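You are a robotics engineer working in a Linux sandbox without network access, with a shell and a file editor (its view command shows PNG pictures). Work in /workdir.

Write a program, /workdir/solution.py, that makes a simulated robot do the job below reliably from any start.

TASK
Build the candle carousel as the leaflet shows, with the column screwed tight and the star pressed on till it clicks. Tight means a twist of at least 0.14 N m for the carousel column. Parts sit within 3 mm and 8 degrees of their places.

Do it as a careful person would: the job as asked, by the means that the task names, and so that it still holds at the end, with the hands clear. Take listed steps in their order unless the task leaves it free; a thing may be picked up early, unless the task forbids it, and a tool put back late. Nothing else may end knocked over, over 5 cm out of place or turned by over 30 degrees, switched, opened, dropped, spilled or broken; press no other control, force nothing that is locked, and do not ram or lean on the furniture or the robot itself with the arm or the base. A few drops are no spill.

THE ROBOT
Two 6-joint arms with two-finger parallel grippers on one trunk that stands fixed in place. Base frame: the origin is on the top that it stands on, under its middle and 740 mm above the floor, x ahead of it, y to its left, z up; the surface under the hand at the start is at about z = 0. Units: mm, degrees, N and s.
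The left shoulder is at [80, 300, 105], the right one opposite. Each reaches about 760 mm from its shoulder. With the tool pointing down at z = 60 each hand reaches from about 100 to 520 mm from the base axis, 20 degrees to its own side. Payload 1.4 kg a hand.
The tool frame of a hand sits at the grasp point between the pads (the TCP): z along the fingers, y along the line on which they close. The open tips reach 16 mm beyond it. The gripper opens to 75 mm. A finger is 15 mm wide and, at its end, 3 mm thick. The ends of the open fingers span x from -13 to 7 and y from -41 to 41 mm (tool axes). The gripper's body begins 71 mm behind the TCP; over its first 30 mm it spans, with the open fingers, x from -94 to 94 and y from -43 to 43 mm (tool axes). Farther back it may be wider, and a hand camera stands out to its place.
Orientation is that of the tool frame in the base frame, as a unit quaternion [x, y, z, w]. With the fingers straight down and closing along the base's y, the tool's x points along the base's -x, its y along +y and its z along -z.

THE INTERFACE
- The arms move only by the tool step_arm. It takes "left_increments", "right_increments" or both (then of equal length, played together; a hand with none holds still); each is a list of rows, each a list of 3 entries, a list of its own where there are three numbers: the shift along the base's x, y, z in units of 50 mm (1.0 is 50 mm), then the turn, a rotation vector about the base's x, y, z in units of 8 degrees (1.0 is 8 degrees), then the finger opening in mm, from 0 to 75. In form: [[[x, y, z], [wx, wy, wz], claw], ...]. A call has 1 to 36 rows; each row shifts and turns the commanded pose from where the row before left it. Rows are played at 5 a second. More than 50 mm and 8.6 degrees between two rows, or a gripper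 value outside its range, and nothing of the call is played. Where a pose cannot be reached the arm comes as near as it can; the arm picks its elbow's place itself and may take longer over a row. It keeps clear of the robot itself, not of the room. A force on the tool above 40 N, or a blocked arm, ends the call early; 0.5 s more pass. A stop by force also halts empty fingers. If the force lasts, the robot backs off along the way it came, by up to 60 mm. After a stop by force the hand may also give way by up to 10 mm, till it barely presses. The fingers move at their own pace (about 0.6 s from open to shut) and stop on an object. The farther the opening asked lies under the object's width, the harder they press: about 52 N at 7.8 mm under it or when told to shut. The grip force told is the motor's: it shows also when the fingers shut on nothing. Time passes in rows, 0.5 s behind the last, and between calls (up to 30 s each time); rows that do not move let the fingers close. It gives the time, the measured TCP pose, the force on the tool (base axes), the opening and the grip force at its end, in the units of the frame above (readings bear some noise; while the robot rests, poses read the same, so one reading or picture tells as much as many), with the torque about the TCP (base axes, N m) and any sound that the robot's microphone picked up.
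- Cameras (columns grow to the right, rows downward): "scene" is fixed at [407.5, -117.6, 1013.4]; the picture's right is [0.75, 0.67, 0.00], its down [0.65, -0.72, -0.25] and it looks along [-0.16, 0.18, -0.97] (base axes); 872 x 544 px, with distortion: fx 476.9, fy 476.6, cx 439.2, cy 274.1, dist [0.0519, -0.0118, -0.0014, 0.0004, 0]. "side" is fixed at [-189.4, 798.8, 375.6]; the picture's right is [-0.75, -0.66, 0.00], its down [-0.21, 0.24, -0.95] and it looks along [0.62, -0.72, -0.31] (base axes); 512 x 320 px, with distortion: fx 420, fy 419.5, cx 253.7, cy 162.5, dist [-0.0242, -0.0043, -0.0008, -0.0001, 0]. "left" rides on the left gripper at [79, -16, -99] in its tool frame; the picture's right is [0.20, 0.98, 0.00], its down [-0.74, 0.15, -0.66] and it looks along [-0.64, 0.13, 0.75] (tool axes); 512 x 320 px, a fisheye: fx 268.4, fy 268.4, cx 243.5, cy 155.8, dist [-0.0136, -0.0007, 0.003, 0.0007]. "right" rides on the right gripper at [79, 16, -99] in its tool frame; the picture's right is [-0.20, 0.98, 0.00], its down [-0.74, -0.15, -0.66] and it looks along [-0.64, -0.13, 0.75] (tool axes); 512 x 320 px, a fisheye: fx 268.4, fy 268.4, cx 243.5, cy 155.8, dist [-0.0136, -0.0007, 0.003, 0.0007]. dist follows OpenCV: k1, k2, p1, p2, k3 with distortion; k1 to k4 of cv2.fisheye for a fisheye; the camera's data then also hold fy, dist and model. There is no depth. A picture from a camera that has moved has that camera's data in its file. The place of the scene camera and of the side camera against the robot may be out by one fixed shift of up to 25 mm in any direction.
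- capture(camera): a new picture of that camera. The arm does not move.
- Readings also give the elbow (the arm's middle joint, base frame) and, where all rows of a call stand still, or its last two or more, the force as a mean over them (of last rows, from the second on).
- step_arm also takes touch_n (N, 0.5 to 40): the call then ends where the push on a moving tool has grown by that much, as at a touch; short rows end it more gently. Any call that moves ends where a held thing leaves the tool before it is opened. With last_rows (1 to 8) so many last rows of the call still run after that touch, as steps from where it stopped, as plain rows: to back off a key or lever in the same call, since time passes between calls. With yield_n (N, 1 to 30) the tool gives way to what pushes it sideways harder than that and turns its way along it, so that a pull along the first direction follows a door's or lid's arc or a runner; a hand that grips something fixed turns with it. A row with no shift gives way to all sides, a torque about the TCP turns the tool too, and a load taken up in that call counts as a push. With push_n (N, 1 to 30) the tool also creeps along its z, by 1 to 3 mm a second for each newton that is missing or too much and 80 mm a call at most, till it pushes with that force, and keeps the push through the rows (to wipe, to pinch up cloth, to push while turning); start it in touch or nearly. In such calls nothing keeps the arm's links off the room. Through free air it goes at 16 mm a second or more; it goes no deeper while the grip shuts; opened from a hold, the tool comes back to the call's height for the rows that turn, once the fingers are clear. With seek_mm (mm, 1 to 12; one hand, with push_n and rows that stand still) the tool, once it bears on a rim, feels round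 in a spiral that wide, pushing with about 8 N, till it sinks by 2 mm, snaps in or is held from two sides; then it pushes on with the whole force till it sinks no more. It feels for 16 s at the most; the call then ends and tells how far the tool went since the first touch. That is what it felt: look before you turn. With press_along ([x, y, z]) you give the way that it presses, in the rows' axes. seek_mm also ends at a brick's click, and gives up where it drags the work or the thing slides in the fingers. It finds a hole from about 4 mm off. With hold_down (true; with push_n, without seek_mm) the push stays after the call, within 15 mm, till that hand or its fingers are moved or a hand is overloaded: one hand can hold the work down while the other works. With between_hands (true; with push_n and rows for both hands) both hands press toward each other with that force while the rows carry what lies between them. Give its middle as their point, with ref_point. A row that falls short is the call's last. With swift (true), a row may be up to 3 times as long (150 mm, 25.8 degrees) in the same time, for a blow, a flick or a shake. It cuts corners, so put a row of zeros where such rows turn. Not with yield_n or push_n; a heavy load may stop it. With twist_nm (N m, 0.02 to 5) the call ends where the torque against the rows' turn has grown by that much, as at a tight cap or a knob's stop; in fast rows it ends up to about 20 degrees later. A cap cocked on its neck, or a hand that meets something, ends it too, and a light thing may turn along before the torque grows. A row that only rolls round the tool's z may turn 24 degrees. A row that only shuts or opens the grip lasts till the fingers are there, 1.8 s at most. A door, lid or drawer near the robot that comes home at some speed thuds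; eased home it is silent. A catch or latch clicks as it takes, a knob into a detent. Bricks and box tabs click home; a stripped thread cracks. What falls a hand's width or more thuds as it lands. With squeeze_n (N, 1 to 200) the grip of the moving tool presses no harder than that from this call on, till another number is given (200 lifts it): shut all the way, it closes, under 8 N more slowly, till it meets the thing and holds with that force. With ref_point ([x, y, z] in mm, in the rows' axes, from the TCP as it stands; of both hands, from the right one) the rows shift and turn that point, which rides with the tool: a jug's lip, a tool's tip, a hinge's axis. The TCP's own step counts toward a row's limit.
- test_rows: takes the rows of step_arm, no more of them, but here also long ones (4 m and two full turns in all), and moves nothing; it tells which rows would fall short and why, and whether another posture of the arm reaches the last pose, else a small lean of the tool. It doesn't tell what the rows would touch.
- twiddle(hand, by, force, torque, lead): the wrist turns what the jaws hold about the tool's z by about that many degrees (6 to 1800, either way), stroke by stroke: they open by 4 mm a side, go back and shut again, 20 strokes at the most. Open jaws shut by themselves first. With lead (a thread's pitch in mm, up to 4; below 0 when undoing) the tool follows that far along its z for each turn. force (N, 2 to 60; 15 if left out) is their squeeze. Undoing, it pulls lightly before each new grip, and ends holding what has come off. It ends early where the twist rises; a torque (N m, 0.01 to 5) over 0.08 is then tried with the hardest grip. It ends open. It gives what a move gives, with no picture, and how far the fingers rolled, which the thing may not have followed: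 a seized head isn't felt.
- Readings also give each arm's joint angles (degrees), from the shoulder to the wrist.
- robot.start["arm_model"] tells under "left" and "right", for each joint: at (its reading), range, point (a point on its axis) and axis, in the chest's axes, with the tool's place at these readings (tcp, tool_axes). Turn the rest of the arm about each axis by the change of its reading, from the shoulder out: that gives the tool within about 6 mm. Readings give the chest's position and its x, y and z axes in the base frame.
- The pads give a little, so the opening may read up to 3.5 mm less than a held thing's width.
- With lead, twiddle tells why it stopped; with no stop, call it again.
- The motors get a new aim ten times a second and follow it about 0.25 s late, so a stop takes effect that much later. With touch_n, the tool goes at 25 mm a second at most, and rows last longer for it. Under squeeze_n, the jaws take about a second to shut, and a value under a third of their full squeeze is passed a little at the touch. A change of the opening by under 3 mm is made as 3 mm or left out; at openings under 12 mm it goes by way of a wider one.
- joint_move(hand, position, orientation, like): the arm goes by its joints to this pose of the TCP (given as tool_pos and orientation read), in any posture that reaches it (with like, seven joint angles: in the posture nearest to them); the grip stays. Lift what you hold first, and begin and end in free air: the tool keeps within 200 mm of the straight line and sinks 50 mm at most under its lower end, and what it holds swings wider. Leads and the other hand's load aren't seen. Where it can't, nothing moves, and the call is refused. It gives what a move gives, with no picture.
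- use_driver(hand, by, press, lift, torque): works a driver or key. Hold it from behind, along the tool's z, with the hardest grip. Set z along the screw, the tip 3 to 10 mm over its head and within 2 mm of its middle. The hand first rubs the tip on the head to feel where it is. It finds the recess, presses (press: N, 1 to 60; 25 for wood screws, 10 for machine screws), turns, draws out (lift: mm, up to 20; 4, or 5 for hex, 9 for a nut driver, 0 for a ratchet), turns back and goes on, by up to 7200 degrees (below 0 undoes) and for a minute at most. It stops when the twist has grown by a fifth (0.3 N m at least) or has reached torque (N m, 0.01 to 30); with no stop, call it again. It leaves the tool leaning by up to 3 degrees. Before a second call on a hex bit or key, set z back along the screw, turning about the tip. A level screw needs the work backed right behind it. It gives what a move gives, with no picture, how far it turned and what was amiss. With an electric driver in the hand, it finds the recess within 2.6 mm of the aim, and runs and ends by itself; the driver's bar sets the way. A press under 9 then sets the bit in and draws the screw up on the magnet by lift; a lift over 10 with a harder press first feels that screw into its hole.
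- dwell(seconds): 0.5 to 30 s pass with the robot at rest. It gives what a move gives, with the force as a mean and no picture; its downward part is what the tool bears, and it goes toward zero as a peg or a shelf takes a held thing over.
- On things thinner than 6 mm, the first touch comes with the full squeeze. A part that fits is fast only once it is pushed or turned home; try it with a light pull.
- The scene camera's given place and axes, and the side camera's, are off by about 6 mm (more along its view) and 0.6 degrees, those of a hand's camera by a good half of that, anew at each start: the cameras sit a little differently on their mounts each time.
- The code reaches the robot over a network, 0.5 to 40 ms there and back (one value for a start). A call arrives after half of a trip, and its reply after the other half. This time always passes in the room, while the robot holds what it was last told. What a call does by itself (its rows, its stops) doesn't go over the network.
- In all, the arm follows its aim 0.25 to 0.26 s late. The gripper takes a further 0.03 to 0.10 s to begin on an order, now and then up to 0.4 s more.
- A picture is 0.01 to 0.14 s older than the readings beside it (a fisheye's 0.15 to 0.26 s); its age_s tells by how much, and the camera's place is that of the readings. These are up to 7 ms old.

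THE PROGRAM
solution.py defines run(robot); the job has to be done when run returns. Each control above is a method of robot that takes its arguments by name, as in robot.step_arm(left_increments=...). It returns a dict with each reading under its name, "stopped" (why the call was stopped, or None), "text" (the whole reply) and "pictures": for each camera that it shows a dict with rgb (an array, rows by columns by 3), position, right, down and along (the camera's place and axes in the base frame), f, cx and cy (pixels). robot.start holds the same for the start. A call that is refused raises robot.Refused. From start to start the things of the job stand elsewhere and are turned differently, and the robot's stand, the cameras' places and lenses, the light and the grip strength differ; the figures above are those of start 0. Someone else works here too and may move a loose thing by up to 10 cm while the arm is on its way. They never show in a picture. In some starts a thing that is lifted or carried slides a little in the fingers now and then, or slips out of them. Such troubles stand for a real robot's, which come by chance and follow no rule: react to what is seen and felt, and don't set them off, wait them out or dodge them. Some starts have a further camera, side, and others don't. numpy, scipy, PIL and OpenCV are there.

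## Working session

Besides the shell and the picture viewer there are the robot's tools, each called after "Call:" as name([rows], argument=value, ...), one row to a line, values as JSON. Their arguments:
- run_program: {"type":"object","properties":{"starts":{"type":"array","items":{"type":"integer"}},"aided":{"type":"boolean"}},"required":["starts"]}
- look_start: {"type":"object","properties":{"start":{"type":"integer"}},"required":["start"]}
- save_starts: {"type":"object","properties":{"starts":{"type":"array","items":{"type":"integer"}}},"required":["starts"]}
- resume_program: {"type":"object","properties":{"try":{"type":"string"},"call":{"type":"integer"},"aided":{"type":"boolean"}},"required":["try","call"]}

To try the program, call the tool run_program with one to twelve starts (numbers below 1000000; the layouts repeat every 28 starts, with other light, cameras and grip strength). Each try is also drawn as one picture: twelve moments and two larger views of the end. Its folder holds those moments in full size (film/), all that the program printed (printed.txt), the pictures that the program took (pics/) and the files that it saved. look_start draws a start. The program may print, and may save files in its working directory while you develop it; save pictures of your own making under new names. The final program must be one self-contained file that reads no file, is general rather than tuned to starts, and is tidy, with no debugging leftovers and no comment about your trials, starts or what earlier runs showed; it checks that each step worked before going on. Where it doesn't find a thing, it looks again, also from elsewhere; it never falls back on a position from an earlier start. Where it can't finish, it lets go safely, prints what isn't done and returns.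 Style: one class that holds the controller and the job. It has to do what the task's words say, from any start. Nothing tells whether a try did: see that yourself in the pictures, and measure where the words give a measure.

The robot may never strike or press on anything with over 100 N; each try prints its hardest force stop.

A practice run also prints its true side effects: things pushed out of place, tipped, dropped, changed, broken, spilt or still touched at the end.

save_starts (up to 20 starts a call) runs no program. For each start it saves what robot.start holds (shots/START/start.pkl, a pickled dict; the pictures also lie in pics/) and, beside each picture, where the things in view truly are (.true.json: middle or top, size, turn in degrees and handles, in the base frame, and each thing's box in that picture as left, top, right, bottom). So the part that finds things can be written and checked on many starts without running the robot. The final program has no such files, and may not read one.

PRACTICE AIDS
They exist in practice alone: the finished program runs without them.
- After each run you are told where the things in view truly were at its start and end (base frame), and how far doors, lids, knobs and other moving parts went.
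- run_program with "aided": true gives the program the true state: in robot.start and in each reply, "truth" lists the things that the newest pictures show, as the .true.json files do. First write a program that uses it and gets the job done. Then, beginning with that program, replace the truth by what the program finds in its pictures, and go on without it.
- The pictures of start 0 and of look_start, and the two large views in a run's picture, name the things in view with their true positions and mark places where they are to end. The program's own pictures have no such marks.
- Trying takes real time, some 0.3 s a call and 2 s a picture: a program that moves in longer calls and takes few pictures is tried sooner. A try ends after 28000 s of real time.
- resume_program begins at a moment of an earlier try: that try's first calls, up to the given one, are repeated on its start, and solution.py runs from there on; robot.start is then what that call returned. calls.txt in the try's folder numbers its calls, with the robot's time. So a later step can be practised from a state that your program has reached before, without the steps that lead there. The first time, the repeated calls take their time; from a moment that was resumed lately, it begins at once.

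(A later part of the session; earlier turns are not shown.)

```bash
cd /workdir; cat src/b_parts.py src/c_see.py
```

```text
# ---------------------------------------------------------------- the hand

FINGER_EDGES = (((5.2, 0.42, 16.37), (6.44, 2.53, 14.89), (6.67, 7.37, -12.56), (6.74, 24.85, -54.47),
                 (6.51, 24.97, -61.84), (6.1, 4.5, -61.61)),
                ((4.98, 0.56, 16.05), (6.5, 2.47, 14.92), (6.24, 7.46, -11.51), (6.06, 23.16, -48.85),
                 (4.49, 24.98, -62.42)))
FINGER_BACKS = (((-9.49, 0.07, 13.43), (-53.83, 2.3, -45)), ((-6.83, 0.3, 14.69), (-56.31, 2.09, -45)))
FINGER_BALLS = np.array([(x, y, z, r) for xs, y, z, r in (
    ((3, -4), 1.5, 12.5, 3.8), ((1.5, -10), 2.5, 3, 5.5), ((0, -10, -20), 3.5, -8, 7), ((-2, -16, -31), 6, -22, 9),
    ((-4, -24, -44), 9, -38, 12), ((-7, -30, -52, -72), 12, -60, 15), ((-87,), 12, -65, 13)) for x in xs])
PALM_BALLS = np.array([(x, y, -88, 24) for x in (-74, -44, -14) for y in (-27, 0, 27)]
                      + [(x, y, -74, 12) for x in (-85, -3) for y in (-18, 0, 18)]
                      + [(-44, 0, -125, 35), (-44, 0, -166, 36)])
CAMERA_BALLS = np.array([(82, 16, -102, 14), (58, 14, -106, 8), (38, 12, -108, 8), (18, 10, -110, 8)])
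MOUNTS = {"left": frame((79, -16.25, -99.7), rot((-34.33, -27.97, 74.69))),
          "right": frame((78.8, 16.25, -98.8), rot((-29.51, -36.21, 96.8)))}
PAD = np.array([0.0, 0.0, 12.0])
FRICTION = np.array([0.3, 0.75, 0.65, 0.6, 0.4, 0.4])
STIFFNESS = np.array([1.4, 1.4, 1.4, 0.175, 0.175, 0.175])  # N m a degree
SCATTER = np.array([0.15, 0.22, 0.28, 0.22, 0.16, 0.16])
BACKLASH = np.array([0.17, 0.09, 0.1, 0.12, 0.15, 0.15])


def gripper(side, opening):
    """The fingers and the palm, with the edges that the hand's own camera sees of them."""
    lines, blocks = [], [grid((-94, 8), (-48, 48), (-61, -101)), grid((-76, -12), (-32, 32), (-101, -200))]
    for sign, edge, back in zip((side, -side), FINGER_EDGES, FINGER_BACKS):
        def placed(points):
            return (np.array(points) + (0, opening / 2, 0)) * (1, sign, 1)
        lines += zip(placed(edge), placed(edge[1:]))
        if sign != side or opening > 44:
            lines += zip(placed([edge[0], back[0]]), placed(back))
        waist = grid((7.5, -31), (-0.7, 8.5), (-12,))
        blocks += [placed(np.vstack([waist, grid((7.5, -9.5), (-0.7, 3.5), (17,))])),
                   placed(np.vstack([waist, grid((7.5, -82), (0, 26), (-72,)), grid((7.5, -62), (26,), (-50,))]))]
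    return shape(blocks=blocks, lines=lines)


def pointing(azimuth, tilt):
    """The tool pointing down, then tilted forward, then turned to an azimuth."""
    return turn(azimuth) @ turn(180 - np.asarray(tilt), (0, 1, 0))


# ---------------------------------------------------------------- the things

def polar(radius, bearing):
    return radius * np.cos(bearing * RAD), radius * np.sin(bearing * RAD)


def tube(outer, height):
    return 0, 0, [(4.3, 0), (outer, 0), (outer, height), (4.3, height), (4.3, 0)]


def slab(x, y, thick):
    return [(-x, -y, 0), (x, -y, 0), (x, y, 0), (-x, y, 0)], (0, 0, thick)


def vane(bearing):
    R = rot((0, 0, bearing)) @ rot((25, 0, 0))
    corners = np.array([(9, -3, 0), (56, -13, 0), (62, 0, 0), (56, 13, 0), (9, 3, 0)])
    return corners @ R.T + (0, 0, 6.6), 0.8 * R[:, 2]


def kind(paint, body, period=15, hold=None, width=None, rests=(0,)):
    """period: the turn after which it looks the same (15 for round things); hold: the lowest height that a
    finger may take; width: between the pads; rests: the tilts in which it can lie, the likeliest first."""
    return Record(paint=paint, body=body, period=period, hold=hold, width=width, rests=rests)


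def unspun(kind, T, like):
    """The pose T of a thing, turned about its own axis as near to another pose as its symmetry allows."""
    spin = angle(T[:3, 2], T[:3, 0], like[:3, 0])
    return T @ turn(spin if kind.period == 15 else spin - wrap(spin, kind.period))


CUPS = [polar(62, bearing) for bearing in (45, 135, 225, 315)]
STAR = shape([(0, 0, [(4, 0), (9, 0), (9, 14), (3.6, 23), (0, 23)])],
             [([(x, -2.2, 30.7 + z) for k in range(10) for z, x in [polar(7.6 if k % 2 else 17.3, 36 * k)]], (0, 4.4, 0))])
MAT = [(np.sign(x) * 376 + x, np.sign(y) * 126 + y, 0)
       for x, y in (polar(24, corner + part) for corner in (0, 90, 180, 270) for part in (1, 30, 60, 89))]
CLEAR, FAINT = 0.4, 0.3  # shares of a thing's edges that are seen where it is
FAR_RATINGS = {"star": 1.8, "yoke": 1.55}  # what these thin parts must score in the scene picture
DITHER = 1.3 * np.array([(0, 0), (0, 0), (-1, 0), (1, 0), (0, 1), (0, -1), (-2, 0), (2, 0), (-1, 1), (-1, -1), (1, 1), (1, -1)])
HOLES = (-66, -22, 22, 66)
NOWHERE = frame((0, 0, -9000))
KINDS = {
    "mat": kind("blue", shape(plates=[(np.add(MAT, (0, 0, 7.5)), (0, 0, 0.5))]), 180),
    "dish": kind("brass", shape(
        [(0, 0, [(0, 0), (79.6, 0), (86.1, 13.2), (82.9, 13.2), (79, 8.1), (18, 8.1), (15, 14.1), (3.9, 14.1),
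                 (3.9, 25), (2.9, 26), (0, 26)])]
        + [(x, y, [(11.4, 8.2), (11.4, 26.2), (9.6, 26.2), (8, 23.9), (8, 8.1)]) for x, y in CUPS]), 90),
    "leaflet": kind("paper", shape(plates=[([(-210, -96, 0), (210, -96, 0), (210, 59, 265), (-210, 59, 265)], (0, -0.5, 0.3))]), 360),
    "rack": kind("brass", shape(
        [(x, 0, [(14, 4.4), (14, 20), (9.8, 20), (9.8, 4.4)]) for x in HOLES], [slab(85, 24, 4.4)]), 180),
    "candle": kind("red", shape(
        [(0, 0, [(0, 0), (7.5, 0), (7.5, 68), (2.5, 76), (0, 76)])]), hold=46, width=15, rests=(0, 90)),
    "wheel": kind("brass", shape([tube(10, 24)], [vane(45 * k) for k in range(8)]), 45, hold=12, width=20),
    "yoke": kind("brass", shape(
        [tube(11, 20)] + [(x, 0, [(4.7, 3.1), (4.7, 17.7), (2.1, 17.7), (2.1, 27.7), (0.8, 29), (0, 29)]) for x in (-50, 50)],
        [slab(56, 6, 3.1)]), 180, hold=6.5, width=22, rests=(0, 90)),
    "column": kind("brass", shape(
        [(0, 0, [(0, 0), (14, 0), (14, 14), (7.7, 22.7), (7.7, 49.7), (12.5, 56.3), (12.5, 87.5), (8.7, 95.6),
                 (8.7, 100), (3.8, 100), (3.8, 176.3), (2.2, 178), (0, 178)])]), hold=72, width=25, rests=(0, 91)),
    "star": kind("brass", STAR, 180, hold=-6, width=18, rests=(100, 0)),
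    "star by its faces": kind("brass", STAR, 180, hold=25.5, width=6, rests=(100, 0)),
    "bell": kind("silver", shape(
        [(0, 0, [(0, 0), (19, 0), (15.2, 9.5), (7, 14), (7, 24), (2.5, 24), (2.5, 5)])]), hold=15, width=14, rests=(0, 117)),
    "collar": kind("green", shape([tube(9, 22)]), hold=7, width=18, rests=(0, 90)),
}
TILTS = np.array([-114.0, -102, -90, -78, -66, -20, -10, 0, 10, 20, 28, 35, 42, 50, 58, 66, 74, 82, 90, 98, 106, 114])


def grips(kind, askew=0):
    """Tool poses in a part's frame, with the pads on its axis, by tilt and by azimuth.

    Pads that close askew to the axis swing the part into line with them.
    """
    drop = np.maximum(6.5 * np.sin(TILTS * RAD), -7.5 * np.sin(TILTS * RAD)) + 4 * np.cos(TILTS * RAD)
    return (frame(np.outer(kind.hold + drop, UP))[:, None] @ turn(np.arange(0, 360, 15)) @ turn(askew, (1, 0, 0))
            @ pointing(0, TILTS[:, None]) @ frame(-PAD))


def fitting(kind, askew=0):
    """Which grips have room for the hand round the part, and let the fingers shut on its hold alone."""
    finger = FINGER_BALLS + (0, kind.width / 2 + 9, 0, 0)
    balls = np.vstack([finger, finger * (1, -1, 1, 1), PALM_BALLS])
    room = (cKDTree(kind.body.skin).query(carry(grips(kind, askew), balls[:, :3]))[0] - balls[:, 3]).min(-1)
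    x, y, z = np.moveaxis(carry(inv(grips(kind)), kind.body.skin), -1, 0)
    caught = (abs(abs(y) - kind.width / 2 - 5.7) < 5) & (z < 16) & (x < 6.5) & (x > 0.78 * z - 20)
    return (room > 1.5) & ~caught.any(-1)


def seat_on(host, poses, entry, mouth=0.0, tilts=(-20, 25, 90), costs=0.0):
    """Where a part belongs on its host: any of some poses, each at a cost.

    entry: how far it is lowered from the first touch; mouth: how high in the part that touch is;
    tilts: the least, the best and the greatest of the hand.
    """
    poses = np.reshape(poses, (-1, 4, 4))
    tilt_costs = np.where((TILTS >= tilts[0]) & (TILTS <= tilts[2]), ((TILTS - tilts[1]) / 35) ** 2, np.inf)
    return Record(host=host, poses=poses, costs=costs + np.zeros(len(poses)), tilt_costs=tilt_costs,
                  entry=entry, mouth=mouth, above=entry + mouth + 13)


class CarouselBuilder:
    """The controller and the job."""

    def __init__(self, robot):
        self.robot = robot
        self.covariance = np.zeros((0, 0))
        self.things, self.fastened = [], []
        self.clicks, self.worker, self.troubles, self.dice = 0, None, [], np.random.default_rng(0)
        self.hands = self.left, self.right = self.add_hand("left"), self.add_hand("right")
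        self.read(robot.start)
        for hand in self.hands:
            hand.aim = forward(hand.arm, hand.q)[0]
        picture = robot.start["pictures"]["scene"]
        u, _, v = np.linalg.svd(np.transpose([picture["right"], picture["down"], picture["along"]]))
        self.scene = self.add_node("scene", None, frame(picture["position"], u @ v), (15, 15, 15, 0.6, 0.6, 0.6))
        self.mat, self.dish, self.leaflet, self.rack = map(self.add_thing, ("mat", "dish", "leaflet", "rack"))
        self.candles = [self.add_thing("candle", self.rack, frame((x, 0, 4.6))) for x in HOLES]
        self.wheel, self.yoke, self.star, self.collar, *self.bells, self.column = map(
            self.add_thing, ("wheel", "yoke", "star", "collar", "bell", "bell", "column"))

    # ------------------------------------------------------------ what is believed

    def add_states(self, spreads):
        count = len(self.covariance)
        self.covariance = np.pad(self.covariance, (0, len(spreads)))
        slots = np.arange(count, len(self.covariance))
        self.covariance[slots, slots] = np.square(spreads)
        return slots

    def add_node(self, name, parent, local, spreads, kind=None):
        """A frame that hangs on a parent frame, with an uncertain pose."""
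        return Record(name=name, parent=parent, local=local, slots=self.add_states(spreads), kind=kind, arm=None)

    def add_hand(self, name):
        """An arm: its base and tool frames, and its joints' offsets, sag and backlash are uncertain."""
        start = self.robot.start
        arm = arm_from(start["arm_model"][name], np.array(start["chest position"]))
        base = self.add_node(name + " base", None, np.eye(4), np.ones(6))
        self.loosen(base, (3, 3, 3, 0.4, 0.4, 0.4), arm.points[0], afresh=True)
        hand = self.add_node(name + " hand", base, np.eye(4), (1, 1, 1, 1, 1, 1))
        hand.arm, hand.side, hand.sign = arm, name, np.sign(arm.points[0, 1])
        hand.errors = np.zeros((3, 6))
        hand.error_slots = self.add_states(np.r_[np.repeat((1.4, 2.8), 3), np.full(6, 0.25), BACKLASH])
        hand.eye = self.add_node(name, hand, MOUNTS[name], (4, 4, 4, 0.35, 0.35, 0.35))
        hand.lag = np.c_[np.zeros((6, 2)), FRICTION]
        hand.lag_doubt = np.tile(np.diag(np.square((0.5, 0.15, 0.15))), (6, 1, 1))
        hand.q, hand.held, hand.opening, hand.refused = None, None, 75.0, []
        return hand

    def add_thing(self, kind, parent=None, local=NOWHERE):
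        """lost: its place is not known; seat: where it is to be mounted."""
        number = sum(thing.kind is KINDS[kind] for thing in self.things)
        thing = self.add_node(f"{kind} {number + 1}" if number else kind, parent, local, (1, 1, 0.3, 1, 1, 1), KINDS[kind])
        thing.lost, thing.seat, thing.attempts, thing.misses = parent is None, None, 0, 0
        self.things.append(thing)
        return thing

    def loosen(self, node, spreads, pivot=None, afresh=False):
        """Adds to the uncertainty of a node's pose, turning about a pivot in its parent's frame."""
        lever = np.eye(6)
        if pivot is not None:
            lever[:3, 3:] = skew(pivot - node.local[:3, 3]) * RAD
        if afresh:
            self.covariance[node.slots] = self.covariance[:, node.slots] = 0
        self.covariance[np.ix_(node.slots, node.slots)] += lever * np.square(spreads) @ lever.T

    def locate(self, node, change):
        """A node's pose after a change of the state, and the twist that each state gives it."""
        if node is None:
            return np.eye(4), np.zeros((6, len(change)))
        T, twists = self.locate(node.parent, change)
        if node.arm:
            offset, sag, play = node.errors + change[node.error_slots].reshape(3, 6)
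            tool, points, axes = forward(node.arm, node.q + offset + sag * node.loads + play)
            axes = axes @ T[:3, :3].T
            joints = np.vstack([np.cross(carry(T, points), axes).T * RAD, axes.T])
            twists[:, node.error_slots] = np.hstack([joints, joints * node.loads, joints])
            T = T @ tool
        R = T[:3, :3]
        T = T @ nudge(node.local, change[node.slots])
        twists[:3, node.slots[:3]] = twists[3:, node.slots[3:]] = R
        twists[:3, node.slots[3:]] = skew(T[:3, 3]) @ R * RAD
        return T, twists

    def pose(self, node):
        return self.locate(node, np.zeros(len(self.covariance)))[0]

    def attach(self, thing, parent, pose):
        thing.parent, thing.local = parent, inv(self.pose(parent)) @ pose

    def rides_on(self, thing, node):
        return thing is not None and (thing is node or self.rides_on(thing.parent, node))

    def read(self, reply):
        """Takes over the arms' readings. A joint that has moved may have taken up its backlash anew."""
        for hand in self.hands:
            q = np.delete(reply[hand.side + "_joint angles"], 2)
            tool = forward(hand.arm, q)[0]
            R = Rotation.from_quat(reply[hand.side + "_orientation"]).as_matrix()
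            miss = np.r_[reply[hand.side + "_tool_pos"] - tool[:3, 3], rotvec(R @ tool[:3, :3].T)]
            J = jacobian(hand.arm, q, tool[:3, 3])
            q = q + np.linalg.solve(J.T @ J + 3 * np.eye(6), J.T @ miss)
            if hand.q is not None:
                kept, slots = np.exp(-abs(q - hand.q) / 1.0), hand.error_slots[12:]
                hand.errors[2] *= kept
                self.covariance[slots] *= kept[:, None]
                self.covariance[:, slots] *= kept
                self.covariance[slots, slots] += (1 - kept ** 2) * BACKLASH ** 2
            hand.q, hand.loads = q, loads(hand.arm, q)
            hand.gap, hand.force = reply[hand.side + "_opening"], np.array(reply[hand.side + "_contact_force"])
            hand.torque = np.array(reply[hand.side + "_torque"])
        return reply

    # ------------------------------------------------------------ seeing

    def view(self, eye, picture=None):
        picture = picture or self.robot.capture(camera=eye.name)["pictures"][eye.name]
        image = cv2.GaussianBlur(255 * (picture["rgb"].astype(np.float32) / 255) ** 0.8, (0, 0), 0.6)
        return Record(eye=eye, picture=picture, image=image, maps=None, open=np.ones(image.shape[:2], bool),
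                      grippers={hand.name: gripper(-hand.sign, hand.gap) for hand in self.hands})

    def screens(self, view, change):
        """The bodies that can hide others, each with its node and pose."""
        return [(node, node.kind.body if node.kind else view.grippers[node.name], self.locate(node, change)[0])
                for node in [*self.hands, *self.things]
                if node is not self.mat and (node.kind or view.eye is not self.scene)]

    def edges(self, view, camera, node, T, screens, spacing=3.0):
        """The points and tangents of a node's edges that the camera should see when it is at T."""
        body = node.kind.body if node.kind else view.grippers[node.name]
        eye = carry(inv(T), camera[:3, 3])
        distance = max(norm(eye - body.middle), 60)
        points, tangents, normals = outline(body, eye, spacing * distance / view.picture["f"])
        local = carry(inv(camera) @ T, points)
        pixels = project(view.picture, local)
        seen = inside(view.picture, pixels) & sample(view.open, pixels, False) & (local[:, 2] > 0.45 * norm(local))
        probes = points + 0.12 * normals
        for other, screen, at in [(None, body, T)] + [s for s in screens if s[0] is not node] if node.kind else []:
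            M = inv(at) @ T
            seen[seen] = ~hidden(screen, carry(M, eye), carry(M, probes[seen]))
        return carry(T, points[seen]), tangents[seen] @ T[:3, :3].T

    @staticmethod
    def imaged(view, camera, points, tangents):
        """The pixels and normals of edge points, and how the pixels follow the points."""
        local = carry(inv(camera), points)
        pixels = project(view.picture, local[:, None] + np.vstack([np.zeros(3), 0.01 * camera[:3, :3]]))
        flow = (pixels[:, 1:] - pixels[:, :1]) / 0.01
        return pixels[:, 0], unit(np.einsum("nk,nkj->nj", tangents, flow))[:, ::-1] * [1, -1], flow

    def refine(self, views, nodes, change=None, reach=6.0, rounds=6):
        """Fits the state to the edges in the views; it changes nothing."""
        prior = np.linalg.inv(self.covariance)
        change = np.zeros(len(prior)) if change is None else change.copy()
        edges, reaches = {}, {}
        for step in range(rounds):
            information, pull, tally = prior.copy(), -prior @ change, {node.name: np.zeros(2) for node in nodes}
            placed = {node.name: self.locate(node, change) for node in nodes}
            for view in views:
                camera, camera_twists = self.locate(view.eye, change)
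                screens = self.screens(view, change) if step in (0, rounds - 3) else None
                for node in nodes:
                    key, (T, twists) = (view.eye.name, node.name), placed[node.name]
                    if screens is not None:
                        points, tangents = self.edges(view, camera, node, T, screens)
                        edges[key] = carry(inv(T), points), tangents @ T[:3, :3]
                    if len(edges[key][0]) < 6:
                        continue
                    points, twists = carry(T, edges[key][0]), twists - camera_twists
                    pixels, normals, flow = self.imaged(view, camera, points, edges[key][1] @ T[:3, :3].T)
                    slope = np.einsum("nkj,nj->nk", flow, normals)
                    J = np.c_[slope, np.cross(points, slope) * RAD]
                    doubt = np.sqrt(np.mean(np.sum(J @ (twists @ self.covariance @ twists.T) * J, 1)))
                    within = reaches.setdefault(key, np.clip(2 * doubt, 1.5, reach)) ** max(1 - step / (rounds - 2), 0)
                    offset, clear = match(view.image, pixels, normals, within)
                    weight = clear / (1 + (offset / 0.6 / within) ** 2) / (1.2 * within ** 2) / (1 + clear.sum() / 150)
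                    information += twists.T @ (J.T * weight @ J) @ twists
                    pull += twists.T @ (J.T @ (weight * offset))
                    tally[node.name] += clear @ (abs(offset) < 0.9), len(offset)
            change += np.linalg.solve(information, pull)
        return Record(change=change, information=information, surprise=change @ prior @ change,
                      scores={name: hits / max(count, 20) for name, (hits, count) in tally.items()},
                      counts={name: count for name, (_, count) in tally.items()})

    def accept(self, fit):
        for hand in self.hands:
            hand.errors += fit.change[hand.error_slots].reshape(3, 6)
        for node in [self.scene, *self.things] + [n for hand in self.hands for n in (hand, hand.parent, hand.eye)]:
            node.local = nudge(node.local, fit.change[node.slots])
        covariance = np.linalg.inv(fit.information)
        self.covariance = (covariance + covariance.T) / 2

    def scan(self, view, node, T, changes, pivot=None, screens=()):
        """How well the picture's edges bear out each small change of a node's pose T."""
        if view.maps is None:
            view.maps = edge_maps(view.image)
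        camera = self.pose(view.eye)
        points, tangents = self.edges(view, camera, node, T, screens)
        if len(points) < 12:
            return np.zeros(len(changes))
        chosen = np.linspace(0, len(points) - 1, min(len(points), 90)).astype(int)
        pixels, normals, flow = self.imaged(view, camera, points[chosen], tangents[chosen])
        levers = points[chosen] - (T[:3, 3] if pivot is None else pivot)
        flow = np.concatenate([flow, np.cross(levers[:, :, None], flow, axis=1) * RAD], 1).astype(np.float32)
        u, v = ((changes.astype(np.float32) @ flow[..., k].T + (pixels[:, k] + 0.5).astype(np.float32)).astype(np.int32)
                for k in (0, 1))
        direction = np.round(np.arctan2(normals[:, 1], normals[:, 0]) / np.pi * 12).astype(int) % 12
        _, height, width = view.maps.shape
        return view.maps[direction, v.clip(0, height - 1), u.clip(0, width - 1)].mean(1)

    def regain(self, views, node, spreads, pivot, axes=np.eye(3)):
        """Searches round a node's pose, turning it about a pivot of its own, and returns the best fit."""
        dice, still = np.random.default_rng(0), np.zeros(len(self.covariance))
        screens, poses = [self.screens(view, still) for view in views], [self.pose(node)]
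        for count, scale, kept in ((40000, 1, 8), (4000, 0.3, 5), (2000, 0.1, 3)):
            rated = []
            for T in poses:
                changes = ((dice.normal(size=(count, 6)) * spreads * scale).reshape(-1, 3) @ axes.T).reshape(-1, 6)
                changes[0], at = 0, carry(T, pivot)
                ratings = sum(self.scan(view, node, T, changes, at, hiding) for view, hiding in zip(views, screens))
                rated += [(ratings[i], nudge(frame(at), changes[i]) @ frame(-at) @ T)
                          for i in peaks(ratings, changes, kept if scale == 1 else 1, 7)]
            poses = [T for _, T in sorted(rated, key=lambda entry: -entry[0])[:kept]]
        fits = []
        for moved in inv(self.pose(node.parent)) @ np.array(poses + [self.pose(node)]):
            moved = unspun(node.kind, moved, node.local)
            change = still.copy()
            change[node.slots] = np.r_[moved[:3, 3] - node.local[:3, 3], rotvec(moved[:3, :3] @ node.local[:3, :3].T)]
            fits.append(self.refine(views, [node], change, 3.0, 7))
        return max(fits, key=lambda fit: fit.scores[node.name])

    def observe(self, views, *wanted):
        """Updates the state from the wanted things and those around them; tells which wanted ones are amiss.

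        The last one has to be in view; the others count only if they are.
        """
        eyes = np.array([self.pose(view.eye)[:3, 3] for view in views])
        nodes = list(wanted)
        for thing in self.things:
            near = norm(eyes - self.pose(thing)[:3, 3]).min() < 380
            if thing not in wanted and (near or thing is self.mat) and thing is not self.leaflet and not thing.lost:
                nodes.append(thing)
            if thing.parent is None:
                self.loosen(thing, (0.1, 0.1, 0.01, 0.01, 0.01, 0.05))
        fit = self.refine(views, nodes)
        built = [node.name for node in nodes
                 if self.rides_on(node, self.dish) and (node is not wanted[-1] or node is self.column)]
        firm = sum((fit.scores[name] - 0.36) * fit.counts[name] for name in built) > 0
        seen = [node for node in nodes if fit.scores[node.name] > (0.2 if firm and node.name in built else CLEAR)]
        amiss = [node for node in wanted if node not in seen and (fit.counts[node.name] > 60 or node is wanted[-1])]
        if any(fit.counts[node.name] for node in nodes if node not in seen):
            fit = self.refine(views, seen, fit.change, 2.0, 4)
        self.accept(fit)
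        return amiss
```

```bash
cd /workdir; cat src/a_geometry.py; cat dev/devhooks.py dev/t_drop.py dev/t_all.py
```

```text
"""Builds the candle carousel with two soft arms, guided by their cameras.

Every part has an edge model. One Kalman filter holds the poses of the parts, the mounts of the
cameras and the errors of the arms, and every picture updates it. One hand brings a part while the
other watches from the side, so that the part is lined up with its seat before it is lowered.
Units: mm, degrees, N.
"""
import re
from contextlib import suppress
from itertools import product
from types import SimpleNamespace as Record

import cv2
import numpy as np
from scipy.sparse.csgraph import dijkstra
from scipy.spatial import ConvexHull, cKDTree
from scipy.spatial.transform import Rotation

RAD = np.pi / 180
UP = np.array([0.0, 0.0, 1.0])


# ---------------------------------------------------------------- rigid motions

def rot(vector):
    """Rotation matrices of rotation vectors."""
    vector = np.asarray(vector, float) * RAD
    if vector.ndim == 1:
        return cv2.Rodrigues(vector)[0]
    return Rotation.from_rotvec(vector.reshape(-1, 3)).as_matrix().reshape(vector.shape + (3,))


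def rotvec(R):
    return Rotation.from_matrix(R).as_rotvec() / RAD


def frame(position=(0, 0, 0), R=np.eye(3)):
    position = np.asarray(position, float)
    T = np.zeros(np.broadcast_shapes(position.shape[:-1], R.shape[:-2]) + (4, 4))
    T[..., :3, :3], T[..., :3, 3], T[..., 3, 3] = R, position, 1
    return T


def turn(angles, axis=UP):
    """Frames turned about an axis through the origin."""
    return frame(R=rot(np.multiply.outer(np.asarray(angles, float), axis)))


def inv(T):
    R = np.swapaxes(T[..., :3, :3], -1, -2)
    return frame(-(R @ T[..., :3, 3:])[..., 0], R)


def carry(T, points):
    """Points of a frame (or of several), given in its parent."""
    points = np.asarray(points, float)
    moved = np.atleast_2d(points) @ np.swapaxes(T[..., :3, :3], -1, -2) + T[..., None, :3, 3]
    return moved[..., 0, :] if points.ndim == 1 else moved


def nudge(T, change):
    """A frame shifted, and turned about its own origin, in its parent's axes."""
    return frame(T[:3, 3] + change[:3], rot(change[3:]) @ T[:3, :3])


def norm(v):
    return np.linalg.norm(v, axis=-1)


def unit(v):
    return v / np.maximum(norm(v), 1e-9)[..., None]


def skew(v):
    return np.array([[0, -v[2], v[1]], [v[2], 0, -v[0]], [-v[1], v[0], 0]])


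def angle(axis, a, b):
    """The angle from a to b about an axis."""
    return np.arctan2(np.cross(a, b) @ axis, np.sum(a * b, -1) - (a @ axis) * (b @ axis)) / RAD


def swing(a, b):
    """The least rotation that turns the direction a into b."""
    normal = np.cross(a, b)
    return rot(unit(normal) * np.arctan2(norm(normal), a @ b) / RAD)


def wrap(angles, period=360):
    return (angles + period / 2) % period - period / 2


def spread(counts):
    """For items cut into so many pieces: each piece's item and its place in it, from 0 to 1."""
    counts = np.maximum(counts, 1).astype(int)
    item = np.repeat(np.arange(len(counts)), counts)
    return item, (np.arange(len(item)) - (np.cumsum(counts) - counts)[item] + 0.5) / counts[item]


def eased(count):
    """So many steps from 0 up to 1, with a gentle start and end."""
    t = np.linspace(0, 1, count + 1)[1:]
    return t - np.sin(2 * np.pi * t) / 9


def grid(*axes):
    return np.stack(np.meshgrid(*axes, indexing="ij"), -1).reshape(-1, len(axes)).astype(float)


# ---------------------------------------------------------------- shapes and their edges

def shape(lathes=(), plates=(), blocks=(), lines=()):
    """A body of upright turned profiles (x, y, [(r, z), ...]) and plates (outline, thickness).

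    Blocks (clouds of corners) only hide what is behind them, and lines (a, b) are only seen.
    """
    cones, rings, skin = [], [], []
    lines, blocks = [(a, b, (0, 0, 0)) for a, b in lines], list(blocks)
    for x, y, profile in lathes:
        P = np.array(profile, float)
        normals = unit(np.diff(P, axis=0))[:, ::-1] * [1, -1]
        cones += [[x, y, *a, *b, *n] for a, b, n in zip(P, P[1:], normals)]
        corners = unit(np.vstack([normals[:1], normals]) + np.vstack([normals, normals[-1:]]))
        rings += [[x, y, *p, *n] for p, n in zip(P, corners) if p[0] > 0]
        i, t = spread(norm(np.diff(P, axis=0)) / 7 + 0.5)
        r, z = np.vstack([P, P[i] + t[:, None] * (P[i + 1] - P[i])]).T
        i, t = spread(r + 3)
        skin.append(np.c_[x + r[i] * np.cos(2 * np.pi * t), y + r[i] * np.sin(2 * np.pi * t), z[i]])
    for outline, thick in plates:
        P, thick = np.array(outline, float), np.array(thick, float)
        middle = P.mean(0)
        for a, b in zip(P, np.roll(P, -1, 0)):
            out = unit(np.cross(b - a, thick))
            out *= np.sign(out @ (a - middle))
            lines.append((a + thick, b + thick, unit(out + unit(thick))))
            if norm(thick) > 2:
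                lines += [(a, b, unit(out - unit(thick))), (a, a + thick, unit(a - middle))]
            corners = np.array([a, b, middle] if len(P) == 10 else P)
            if len(P) == 10 or (a == P[0]).all():
                blocks.append(np.vstack([corners, corners + thick]))
    lines = np.array(lines, float).reshape(-1, 3, 3)
    i, t = spread(norm(lines[:, 1] - lines[:, 0]) / 7 + 1)
    skin = np.vstack(skin + [lines[:, 0], lines[i, 0] + t[:, None] * (lines[i, 1] - lines[i, 0])])
    bounds = np.vstack([skin] + blocks)
    middle = (bounds.min(0) + bounds.max(0)) / 2
    return Record(cones=np.reshape(cones, (-1, 8)), rings=np.reshape(rings, (-1, 6)), lines=lines,
                  hulls=[np.unique(ConvexHull(b).equations.round(5), axis=0) for b in blocks],
                  skin=skin, middle=middle, radius=norm(bounds - middle).max())


def hidden(body, eye, points):
    """Which points the body hides from the eye (all in the body's frame)."""
    ray = points - eye
    along = np.clip(ray @ (body.middle - eye) / np.sum(ray * ray, 1), 0, 1)
    near = norm(eye + along[:, None] * ray - body.middle) < body.radius
    if not near.any():
        return near
    ray, hit = ray[near], False
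    if len(body.cones):
        x, y, r0, z0, r1, z1 = body.cones[:, :6].T
        rise = np.where(abs(z1 - z0) < 0.02, 0.02, z1 - z0)
        slope = (r1 - r0) / rise
        ex, ey, k0, k1 = eye[0] - x, eye[1] - y, r0 + slope * (eye[2] - z0), slope * ray[:, 2:]
        a = ray[:, :1] ** 2 + ray[:, 1:2] ** 2 - k1 ** 2 + 1e-9
        b = ex * ray[:, :1] + ey * ray[:, 1:2] - k0 * k1
        square = b * b - a * (ex ** 2 + ey ** 2 - k0 ** 2)
        root = np.sqrt(np.maximum(square, 0))
        for t in ((-b - root) / a, (-b + root) / a):
            u = (eye[2] + t * ray[:, 2:] - z0) / rise
            hit = hit | ((square > 0) & (t > 0) & (t < 1) & (u >= 0) & (u <= 1)).any(1)
    for planes in body.hulls:
        speed = ray @ planes[:, :3].T + 1e-9
        t = -(planes[:, :3] @ eye + planes[:, 3]) / speed
        enter, leave = np.where(speed < 0, t, 0).max(1), np.where(speed > 0, t, 1).min(1)
        hit = hit | (np.maximum(enter, 0) < np.minimum(leave, 1))
    near[near] = hit
    return near


def outline(body, eye, step):
    """Points, tangents and outward normals of the body's creases and of its contour from the eye."""
    edges = []
    if len(body.rings):
        i, t = spread(np.maximum(2 * np.pi * body.rings[:, 2] / step, 4))
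        x, y, r, z, nr, nz = body.rings[i].T
        c, s = np.cos(2 * np.pi * t), np.sin(2 * np.pi * t)
        edges.append(([x + r * c, y + r * s, z], [-s, c, 0 * s], [nr * c, nr * s, nz]))
        x, y, r0, z0, r1, z1, nr, nz = body.cones[body.cones[:, 6] > 0.01].T
        ex, ey, dr, dz = eye[0] - x, eye[1] - y, r1 - r0, z1 - z0
        graze = (nr * r0 - nz * (eye[2] - z0)) / nr / (np.hypot(ex, ey) + 1e-6)
        seen = np.flatnonzero(abs(graze) < 1)
        i, t = spread(np.round(np.hypot(dr, dz)[seen] / step))
        i = seen[i]
        for side in (-1, 1):
            bearing = np.arctan2(ey, ex)[i] + side * np.arccos(graze[i])
            c, s, r = np.cos(bearing), np.sin(bearing), r0[i] + t * dr[i]
            edges.append(([x[i] + r * c, y[i] + r * s, z0[i] + t * dz[i]],
                          [dr[i] * c, dr[i] * s, dz[i]], [nr[i] * c, nr[i] * s, nz[i]]))
    if len(body.lines):
        a, b, normal = body.lines.transpose(1, 0, 2)
        i, t = spread(np.round(norm(b - a) / step))
        edges.append(((a[i] + t[:, None] * (b - a)[i]).T, (b - a)[i].T, normal[i].T))
    points, tangents, normals = np.concatenate(edges, axis=2).transpose(0, 2, 1)
    return points, unit(tangents), normals


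# ---------------------------------------------------------------- pictures

def project(picture, points):
    """The pixels of points given in the camera's frame."""
    x, y, z = np.moveaxis(points, -1, 0)
    k = picture["dist"]
    if picture["model"] == "fisheye":
        r = np.hypot(x, y) + 1e-9
        t = np.arctan2(r, z)
        t2 = np.minimum(t * t, 2)
        scale = t * (1 + t2 * (k[0] + t2 * (k[1] + t2 * (k[2] + t2 * k[3])))) / r
        a, b = x * scale, y * scale
    else:
        x, y = x / np.maximum(z, 1), y / np.maximum(z, 1)
        r2 = np.minimum(x * x + y * y, 2)
        scale = 1 + r2 * (k[0] + r2 * (k[1] + r2 * k[4]))
        a = x * scale + 2 * k[2] * x * y + k[3] * (r2 + 2 * x * x)
        b = y * scale + 2 * k[3] * x * y + k[2] * (r2 + 2 * y * y)
    return np.stack([picture["f"] * a + picture["cx"], picture["fy"] * b + picture["cy"]], -1)


def inside(picture, pixels, border=4):
    return ((pixels > border) & (pixels < np.array(picture["rgb"].shape[1::-1]) - border - 1)).all(-1)


def match(image, pixels, normals, reach):
    """For each edge point: how far along its normal the likeliest edge lies, and how clear it is."""
    offsets = np.arange(-np.ceil(2.5 * reach + 1), np.ceil(2.5 * reach + 1) + 0.1, 0.5)
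    strip = 0
    for side in (-1, 0, 1):
        spots = (pixels + side * normals[:, ::-1] * [1, -1])[:, None] + offsets[:, None] * normals[:, None]
        strip = strip + cv2.remap(image, spots.astype(np.float32), None, cv2.INTER_LINEAR,
                                  borderMode=cv2.BORDER_REPLICATE) / 3
    slope = norm(strip[:, 3:] - strip[:, :-3])
    a, b, c = slope[:, :-2], slope[:, 1:-1], slope[:, 2:]
    peak = (b >= a) & (b > c)
    place = offsets[2:-3] + 0.25 + 0.25 * (a - c) / np.minimum(a - 2 * b + c, -1e-6) * peak
    clear = peak * b * b / (b * b + 20 ** 2)
    best = np.arange(len(b)), (clear * b ** 0.3 * np.exp(-0.5 * (place / reach) ** 2)).argmax(1)
    return place[best], clear[best] * np.exp(-0.25 * (place[best] / reach) ** 2)


def edge_maps(image):
    """How clearly each pixel lies on an edge, for twelve directions of its normal."""
    gx, gy = (cv2.Sobel(image, cv2.CV_32F, *order, scale=1 / 8) for order in ((1, 0), (0, 1)))
    xx, yy, xy = (gx * gx).sum(2), (gy * gy).sum(2), (gx * gy).sum(2)
    maps = []
    for direction in np.arange(12) * np.pi / 12:
        c, s = float(np.cos(direction)), float(np.sin(direction))
        across = c * c * xx + s * s * yy + 2 * c * s * xy
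        maps.append(cv2.GaussianBlur((across / (xx + yy + 1e-3)) ** 5 * across / (across + 64), (0, 0), 1.3))
    return np.array(maps)


def paints(rgb):
    """Which pixels have the colour of which material; brass is told from wood by the picture's own wood."""
    hue, tint, light = cv2.split(cv2.cvtColor(cv2.GaussianBlur(rgb.astype(np.float32) / 255, (0, 0), 0.7), cv2.COLOR_RGB2HSV))
    blue = (abs(hue - 220) < 28) & (tint > 0.25) & (light > 0.12)
    warm = (abs(hue - 40) < 25) & (tint > 0.25) & (light > 0.15)
    dull = warm & (tint < 0.62)
    yellower, deeper = (hue - np.median(hue[dull]), tint - np.median(tint[dull])) if dull.any() else (hue, tint)
    wood = (yellower < 6) & (abs(deeper - 0.03) < 0.19) | (yellower < -1) & (deeper < 0.33)
    wood &= cv2.morphologyEx(blue.astype(np.uint8), cv2.MORPH_CLOSE, np.ones((31, 31))) == 0
    pale = (tint < 0.25) * np.clip(light * 2.5, 0, 1)
    return {"blue": blue * 1.0, "silver": pale, "paper": np.maximum(pale * light, warm & ~wood),
            "brass": np.maximum(warm * np.where(wood, 0.15, 1), pale * np.clip(5 * light - 3.7, 0, 0.8)),
            "green": (abs(hue - 150) < 35) * (tint > 0.2) * 1.0, "red": (abs(wrap(hue + 3)) < 13) * (tint > 0.55) * 1.0}


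def sample(image, pixels, beyond):
    """The image's values at pixels, and a given value beyond its border."""
    u, v = np.moveaxis(pixels + 1.5, -1, 0).astype(int)
    return np.pad(image, 1, constant_values=beyond)[v.clip(0, len(image) + 1), u.clip(0, image.shape[1] + 1)]


def peaks(ratings, places, count, apart):
    """The indices of the best ratings whose places lie apart."""
    ratings, found = ratings.copy(), []
    while len(found) < count and np.isfinite(ratings).any():
        found.append(ratings.argmax())
        ratings[norm(places - places[found[-1]]) < apart] = -np.inf
    return found


# ---------------------------------------------------------------- the arms

def chain(arm, q):
    """How far each of the six links has moved from its place at zero angles."""
    q = np.asarray(q, float)[..., None, None] * RAD
    R = np.eye(3) + np.sin(q) * arm.skews + (1 - np.cos(q)) * arm.skews @ arm.skews
    links = frame(arm.points - (R @ arm.points[..., None])[..., 0], R)
    for i in range(1, 6):
        links[..., i, :, :] = links[..., i - 1, :, :] @ links[..., i, :, :]
    return links


def forward(arm, q):
    """The tool's pose, and a point on each joint's axis and its direction."""
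    links = chain(arm, q)
    R = links[..., :3, :3]
    return (links[..., 5, :, :] @ arm.tool, (R @ arm.points[..., None])[..., 0] + links[..., :3, 3],
            (R @ arm.axes[..., None])[..., 0])


def inverse(arm, T):
    """The joint angles of tool poses, elbow up; the elbow's is out of range where they are too far."""
    P, A = arm.points, arm.axes

    def turned(joint, angles, v):
        return (rot(angles[..., None] * A[joint]) @ v[..., None])[..., 0]

    centre = P[5] + A[5] * ((P[4] - P[5]) @ A[5])
    motion = T @ inv(arm.tool)
    wrist = carry(motion, centre) - P[0]
    q0 = angle(A[0], np.array([1.0, 0, 0]), wrist)
    roll = turned(0, -q0, motion[..., :3, :3] @ A[5])
    q4 = np.arccos(np.clip(roll @ A[5], -1, 1)) / RAD
    pitch = angle(A[1], turned(4, q4, A[5]), roll)
    span = turned(0, -q0, wrist) + P[0] - P[1] - turned(1, pitch, centre - P[3])
    upper, lower = P[2] - P[1], P[3] - P[2]
    cosine = (norm(span) ** 2 - upper @ upper - lower @ lower) / (2 * norm(upper) * norm(lower))
    q2 = np.arccos(np.clip(cosine, -1, 1)) / RAD - angle(A[1], upper, lower)
    q1 = angle(A[1], upper + turned(2, q2, lower), span)
    across = turned(4, -q4, turned(1, -pitch, turned(0, -q0, motion[..., :3, :3] @ A[4])))
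    return np.stack([q0, q1, np.where(cosine < 0.95, q2, -90), wrap(pitch - q1 - q2), q4,
                     angle(A[5], A[4], across)], -1)


def jacobian(arm, q, point):
    """How a point riding with the tool shifts and turns for one degree of each joint."""
    _, points, axes = forward(arm, q)
    return np.vstack([np.cross(axes, point - points).T * RAD, axes.T])


def loads(arm, q):
    """Roughly the torques (N m) that the arm's weight puts on its joints."""
    tool, points, axes = forward(arm, q)
    masses = ((1, 1.3, points[..., 1:3, :].mean(-2)), (2, 1.0, points[..., 2:4, :].mean(-2)),
              (3, 0.5, points[..., 4, :]), (5, 0.9, carry(tool, (-40, 0, -110))))
    return sum((np.arange(6) <= link) * np.sum(np.cross(UP, at[..., None, :] - points) * axes, -1) * mass / 102
               for link, mass, at in masses)


def arm_from(model, chest):
    """An arm's geometry at zero angles, in the base frame."""
    real = [0, 1, 3, 4, 5, 6]
    u, _, v = np.linalg.svd(np.transpose(model["tool_axes"]))
    axes = unit(np.array(model["axis"])[real])
    arm = Record(points=np.array(model["point"])[real] + chest, axes=axes,
                 skews=np.array([skew(a) for a in axes]), tool=frame(np.add(model["tcp"], chest), u @ v))
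    tool, points, axes = forward(arm, -np.array(model["at"])[real])
    return Record(points=points, axes=axes, skews=np.array([skew(a) for a in axes]), tool=tool,
                  limits=np.minimum(np.array(model["range"], float)[real].T, (180, 180, 154, 180, 180, 180)))


# ================= development only =================
import os, pickle, time, traceback, sys
np.set_printoptions(precision=2, suppress=True, linewidth=200)
TRUE = {'carousel dish':'dish','carousel column':'column','chime bell':'bell','carousel collar':'collar','bell yoke':'yoke','vane wheel':'wheel','top star':'star','short red candle':'candle','candle rack':'rack','blue prep board':'mat','carousel leaflet':'leaflet'}
class Spy:
    def __init__(s, robot, dev): s.r=robot; s.start=robot.start; s.dev=dev; s.Refused=robot.Refused; s.n=0; s.truth=robot.start.get('truth'); s.time=0
    def __getattr__(s, name):
        f=getattr(s.r,name)
        def call(**kw):
            rep=f(**kw); s.n+=1; s.last=rep; s.time=rep.get('time',s.time)
            if rep.get('truth'): s.truth=rep['truth']
            if name!='capture':
                odd=[l for l in rep['text'].split('\n') if l and not l.startswith(('time','left_','right_','chest','truth')) and 'allow a turn' not in l]
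                if odd or rep['stopped']: s.dev.log('  reply',[l.replace('; the commanded pose is now the measured one','') for l in odd] or rep['stopped'])
            return rep
        return call
class Dev(CarouselBuilder):
    def __init__(s, robot):
        s.f=open('log.txt','w'); s.depth=0; s.shots=0; os.makedirs('ov',exist_ok=True); s.views=None
        super().__init__(Spy(robot,s))
    def log(s,*a):
        print(f'{s.robot.n:4d} {time.process_time():5.0f}',' '*s.depth,*a,file=s.f,flush=True)
    def true(s,*names):
        return [(t['name'].split()[-1],t['centre'],t['yaw'],t['tilt']) for t in s.robot.truth or [] if TRUE.get(t['name']) in names]
    def seed(s, noise=0):
        used=[]
        for t in sorted(s.robot.start['truth'],key=lambda t:t['name']!='blue prep board'):
            if t['name'] not in TRUE or TRUE[t['name']]=='candle': continue
            k=TRUE[t['name']]; R=rot([0,0,t['yaw']])
            if k=='star' or t['tilt']>60: R=R@rot([t['tilt'],0,0])
            elif t['tilt']>2:
                M=s.pose(s.mat); c=carry(inv(M),t['centre']); i=np.argmax(abs(c[:2])-(400,150)); out=M[:3,i]*np.sign(c[i])
                if k=='yoke' and t['tilt']<10: out=R[:,0]*np.sign(R[:,0]@out)
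                R=rot(np.cross(UP,out)*t['tilt'])@R
            T=frame(np.array(t['centre'])-R[:,2]*t['size'][2]/2,R)
            th=[x for x in s.things if x.kind is KINDS[k] and x.lost][0]; th.lost=False; s.lay(th,T)
    def view(s,eye,picture=None):
        v=super().view(eye,picture); v.n=s.robot.n; return v
    def refine(s,views,nodes,*a,**k):
        fit=super().refine(views,nodes,*a,**k); fit.views=views; fit.nodes=nodes; s.fits.append(fit) if hasattr(s,'fits') else None; return fit
    def draw(s,views,tag=''):
        for v in views:
            z=2; im=cv2.resize(v.picture['rgb'][:,:,::-1],None,fx=z,fy=z,interpolation=cv2.INTER_CUBIC); cam=s.pose(v.eye); sc=s.screens(v,np.zeros(len(s.covariance)))
            for n in s.things+([v.eye.parent] if tag=='f' else []):
                P,_=s.edges(v,cam,n,s.pose(n),sc,4)
                for u in project(v.picture,carry(inv(cam),P)): cv2.circle(im,tuple(np.round(((u+.5)*z-.5)*8).astype(int).tolist()),6,(255,0,255) if n.parent not in s.hands else (0,255,0),-1,cv2.LINE_AA,3)
            cv2.imwrite(f'ov/{v.n:04d}{v.eye.name[0]}.jpg',im if v.eye.name=='scene' else im[::-1,::-1],[1,85])
    def calibrate_eye(s,hand):
        s.fits=[]; super().calibrate_eye(hand); s.draw(s.fits[-1].views,'f')
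        s.log('eye',hand.side,np.array([f.scores[hand.name] for f in s.fits]),hand.eye.local[:3,3]-MOUNTS[hand.side][:3,3])
    def trim(s,hand,goal,point,weights,tries=8):
        e=lambda: weights@jacobian(hand.arm,hand.q,carry(forward(hand.arm,hand.q)[0],point))@(goal-hand.q)
        e0=e(); n=s.robot.n; r=super().trim(hand,goal,point,weights,tries); s.log('trim',e0.round(1),'->',e().round(1) if r else '',s.robot.n-n); return r
    def tell(s,part):
        seat=part.seat; M=inv(s.place_of(part,seat))@s.pose(part); s.log('offset',M[:3,3].round(1),'rot',rotvec(M[:3,:3]).round(1),'F',part.parent.force if part.parent in s.hands else '',s.true(part.name.split()[0])[:2] if part.kind is not KINDS['candle'] else '')
    def snap(s,op,views,*things):
        if not hasattr(s.robot.r,'capture'): return
        os.makedirs('st',exist_ok=True); k=0
        while os.path.exists(name:=f"st/{s.robot.n:04d}_{k}_{op}_{things[-1].name.replace(' ','')}.pkl"): k+=1
        s.dump(name,dict(op=op,views=[(v.eye,v.picture,None if v.open.all() else v.open) for v in views],things=things,truth=s.robot.truth))
    def hunt(s,view,thing):
        s.snap('hunt',[view],thing); s.fits=[]; r=super().hunt(view,thing); s.draw([view])
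        s.log('hunt',thing.name,view.eye.name,r,np.array([f.scores[thing.name] for f in s.fits]).reshape(-1,4).max(1),s.where(thing)); return r
    def where(s,thing):
        T=s.pose(thing); c=carry(T,thing.kind.body.middle); tr=s.true(thing.name.split()[0])
        return f'{c.round()} yaw {np.degrees(np.arctan2(T[1,0],T[0,0])):.0f} tilt {np.degrees(np.arccos(T[2,2])):.0f}'+(f' TRUE {min(tr,key=lambda t:norm(c-t[1]))[1:]}' if tr else '')
    def recover(s,views,thing,doubt=12):
        if thing is s.column and thing.parent is s.dish:
            r=super().recover(views,thing,doubt); s.log('recover column via dish',r); return r
        s.snap('recover',views,thing); s.fits=[]; T=s.pose(thing); r=super().recover(views,thing,doubt); s.draw(views); M=inv(T)@s.pose(thing)
        s.log('recover',thing.name,r,np.array([f.scores[thing.name] for f in s.fits]),int(s.fits[0].counts[thing.name]),'moved',M[:3,3].round(1),rotvec(M[:3,:3]).round(1)); return r
    def observe(s,views,*wanted):
        s.snap('observe',views,*wanted); s.fits=[]; r=super().observe(views,*wanted); f=s.fits[0]; s.draw(views)
        s.log('look',' '.join(f"{n}:{f.scores[n]:.2f}/{int(f.counts[n])}" for n in f.scores if f.counts[n] and (n in [w.name for w in wanted] or f.scores[n]<.4)),f'sur {f.surprise:.0f}',*(['AMISS']+[t.name for t in r] if r else []))
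        if wanted[-1].seat and s.offset(wanted[-1],wanted[-1].seat)[:2].__abs__().max()<15 and wanted[-1].parent is not None and len(wanted)>1: s.tell(wanted[-1])
        return r
    def complete(s,part):
        if s.fault(part): s.checkpoint(part.name.replace(' ','')+f'_{part.attempts}')
        return super().complete(part)
    def plan(s,part,seat):
        h,g,stop=super().plan(part,seat); s.log('plan',part.name,h.side,'tilt',round(np.degrees(np.arccos(-g[2,2]))*np.sign(-g[2,0])),'stop',None if stop is None else (stop[:3,3].round(),stop[:3,2].round(1))); return h,g,stop
    def take_over(s,hand,part):
        try: super().take_over(hand,part)
        finally: s.log('grip',part.name,'gap',hand.gap,'pad in part',carry(inv(part.local),PAD).round(1))
def traced(name):
    f=getattr(Dev,name)
    def g(s,*a,**k):
        s.log('>',name,*[x.name for x in a if hasattr(x,'name')]); s.depth+=1
        try: return f(s,*a,**k)
        except Exception as e:
            if not getattr(e,'told',0): s.log('!!',repr(e),'' if isinstance(e,RuntimeError) else traceback.format_exc()[-900:]); e.told=1
            raise
        finally: s.depth-=1
    setattr(Dev,name,g)
for n in 'pick put_down come_over enter lower release calibrate_arm screw click mount find overview back_off lift inspect survey'.split():
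    if hasattr(Dev,n): traced(n)
def logged_follow(s,hand,path,extra=0.0,free=True,**k):
    q0=hand.q.copy(); fr=hand.lag.copy()
    try: return CarouselBuilder.follow(s,hand,path,extra,free,**k)
    finally:
        if getattr(s,'moves',None) is None: s.moves=open('moves.txt','w')
        print(s.robot.n,hand.side[0],len(path),'want',np.array(path[-1])-q0,'miss',hand.q-path[-1],'b',fr[:,0]+fr[:,1]*hand.loads,'f',fr[:,2],'ex',np.max(extra),file=s.moves,flush=True)
Dev.follow=logged_follow
def checkpoint(s,tag,**kw):
    if not hasattr(s.robot.r,'capture'): return
    s.dump(f'state_{tag}.pkl',kw); s.log('CHECKPOINT',tag,'call',s.robot.n)
def dump(s,name,kw):
    names={id(v):k for k,v in KINDS.items()}
    class P(pickle.Pickler):
        def persistent_id(self,o): return names.get(id(o))
    with open(name,'wb') as f: P(f).dump(({k:v for k,v in s.__dict__.items() if k not in('robot','f','moves','fits','views','survey','checkpoint')},kw,s.robot.n))
def restore(robot,path):
    class U(pickle.Unpickler):
        def persistent_load(self,k): return KINDS[k]
    s=Dev.__new__(Dev); d,kw,n=U(open(path,'rb')).load(); s.__dict__.update(dict(clicks=0,worker=None,dice=np.random.default_rng(0)),**d); s.troubles=s.troubles if isinstance(d.get('troubles'),list) else []; [t.__dict__.setdefault('misses',0) for t in s.things]; s.f=open('log.txt','w'); os.makedirs('ov',exist_ok=True); s.robot=Spy(robot,s); s.robot.n=n; s.depth=0
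    return s,kw
Dev.checkpoint=checkpoint; Dev.dump=dump
def logged_route(s,hand,goal):
    r=CarouselBuilder.route(s,hand,goal)
    if r is None: s.log('ROUTE',hand.q.round(),goal.round(),s.clearance(hand,np.array([hand.q,goal]),s.surroundings(hand),load=s.load(hand)),s.pose(hand)[:3,3].round(),s.pose(s.other(hand))[:3,3].round())
    return r
Dev.route=logged_route
ODDS=dict(column=.3,candle=.22,yoke=.35,bell=.4,collar=.5,wheel=.6,star=.6)
class Drop(Dev):
    def play(s,hand,commands,**k):
        part=hand.held
        if part and part.name in s.drops and not s.entered(part,part.seat) and not hand.opening:
            n=s.drops[part.name]
            if n<len(commands)-2:
                del s.drops[part.name]
                if n>0: super().play(hand,commands[:n],**k)
                hand.opening=hand.gap+7; super().play(hand,commands[n:n+2]); s.log('DROP',part.name,s.pose(part)[:3,3].round(),'seat',s.offset(part,part.seat).round())
                s.grip(hand,0); return 'the held thing left the tool'
            s.drops[part.name]=max(n-len(commands)+2,0)
        return super().play(hand,commands,**k)
    def fault(s,part):
        return None if part.name in s.given else super().fault(part)
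    def complete(s,part):
        try: super().complete(part)
        except RuntimeError:
            s.log('GIVEUP',part.name,s.true(part.name.split()[0]))
            if part in (s.column,s.yoke) or any(h.held for h in s.hands): raise
            s.given.append(part.name)
    def mount(s,part):
        if part.attempts>5: raise RuntimeError('enough')
        return super().mount(part)
def run(robot):
    s=Drop(robot); rng=np.random.default_rng(int(robot.start['pictures']['scene']['rgb'].sum())); s.given=[]
    s.drops={t.name:int(rng.integers(3,62)) for t in s.things if t.kind.hold and rng.random()<ODDS[t.name.split()[0]]}
    s.log('DROPS',s.drops); s.run()
    s.log('END',s.given,[(t.name,s.fault(t)) for t in s.things if t.kind.hold and s.fault(t)])
def run(robot):
    s=Dev(robot); s.run()
    s.log('END',[(t.name,s.fault(t)) for t in s.things if t.kind.hold and s.fault(t)])
```

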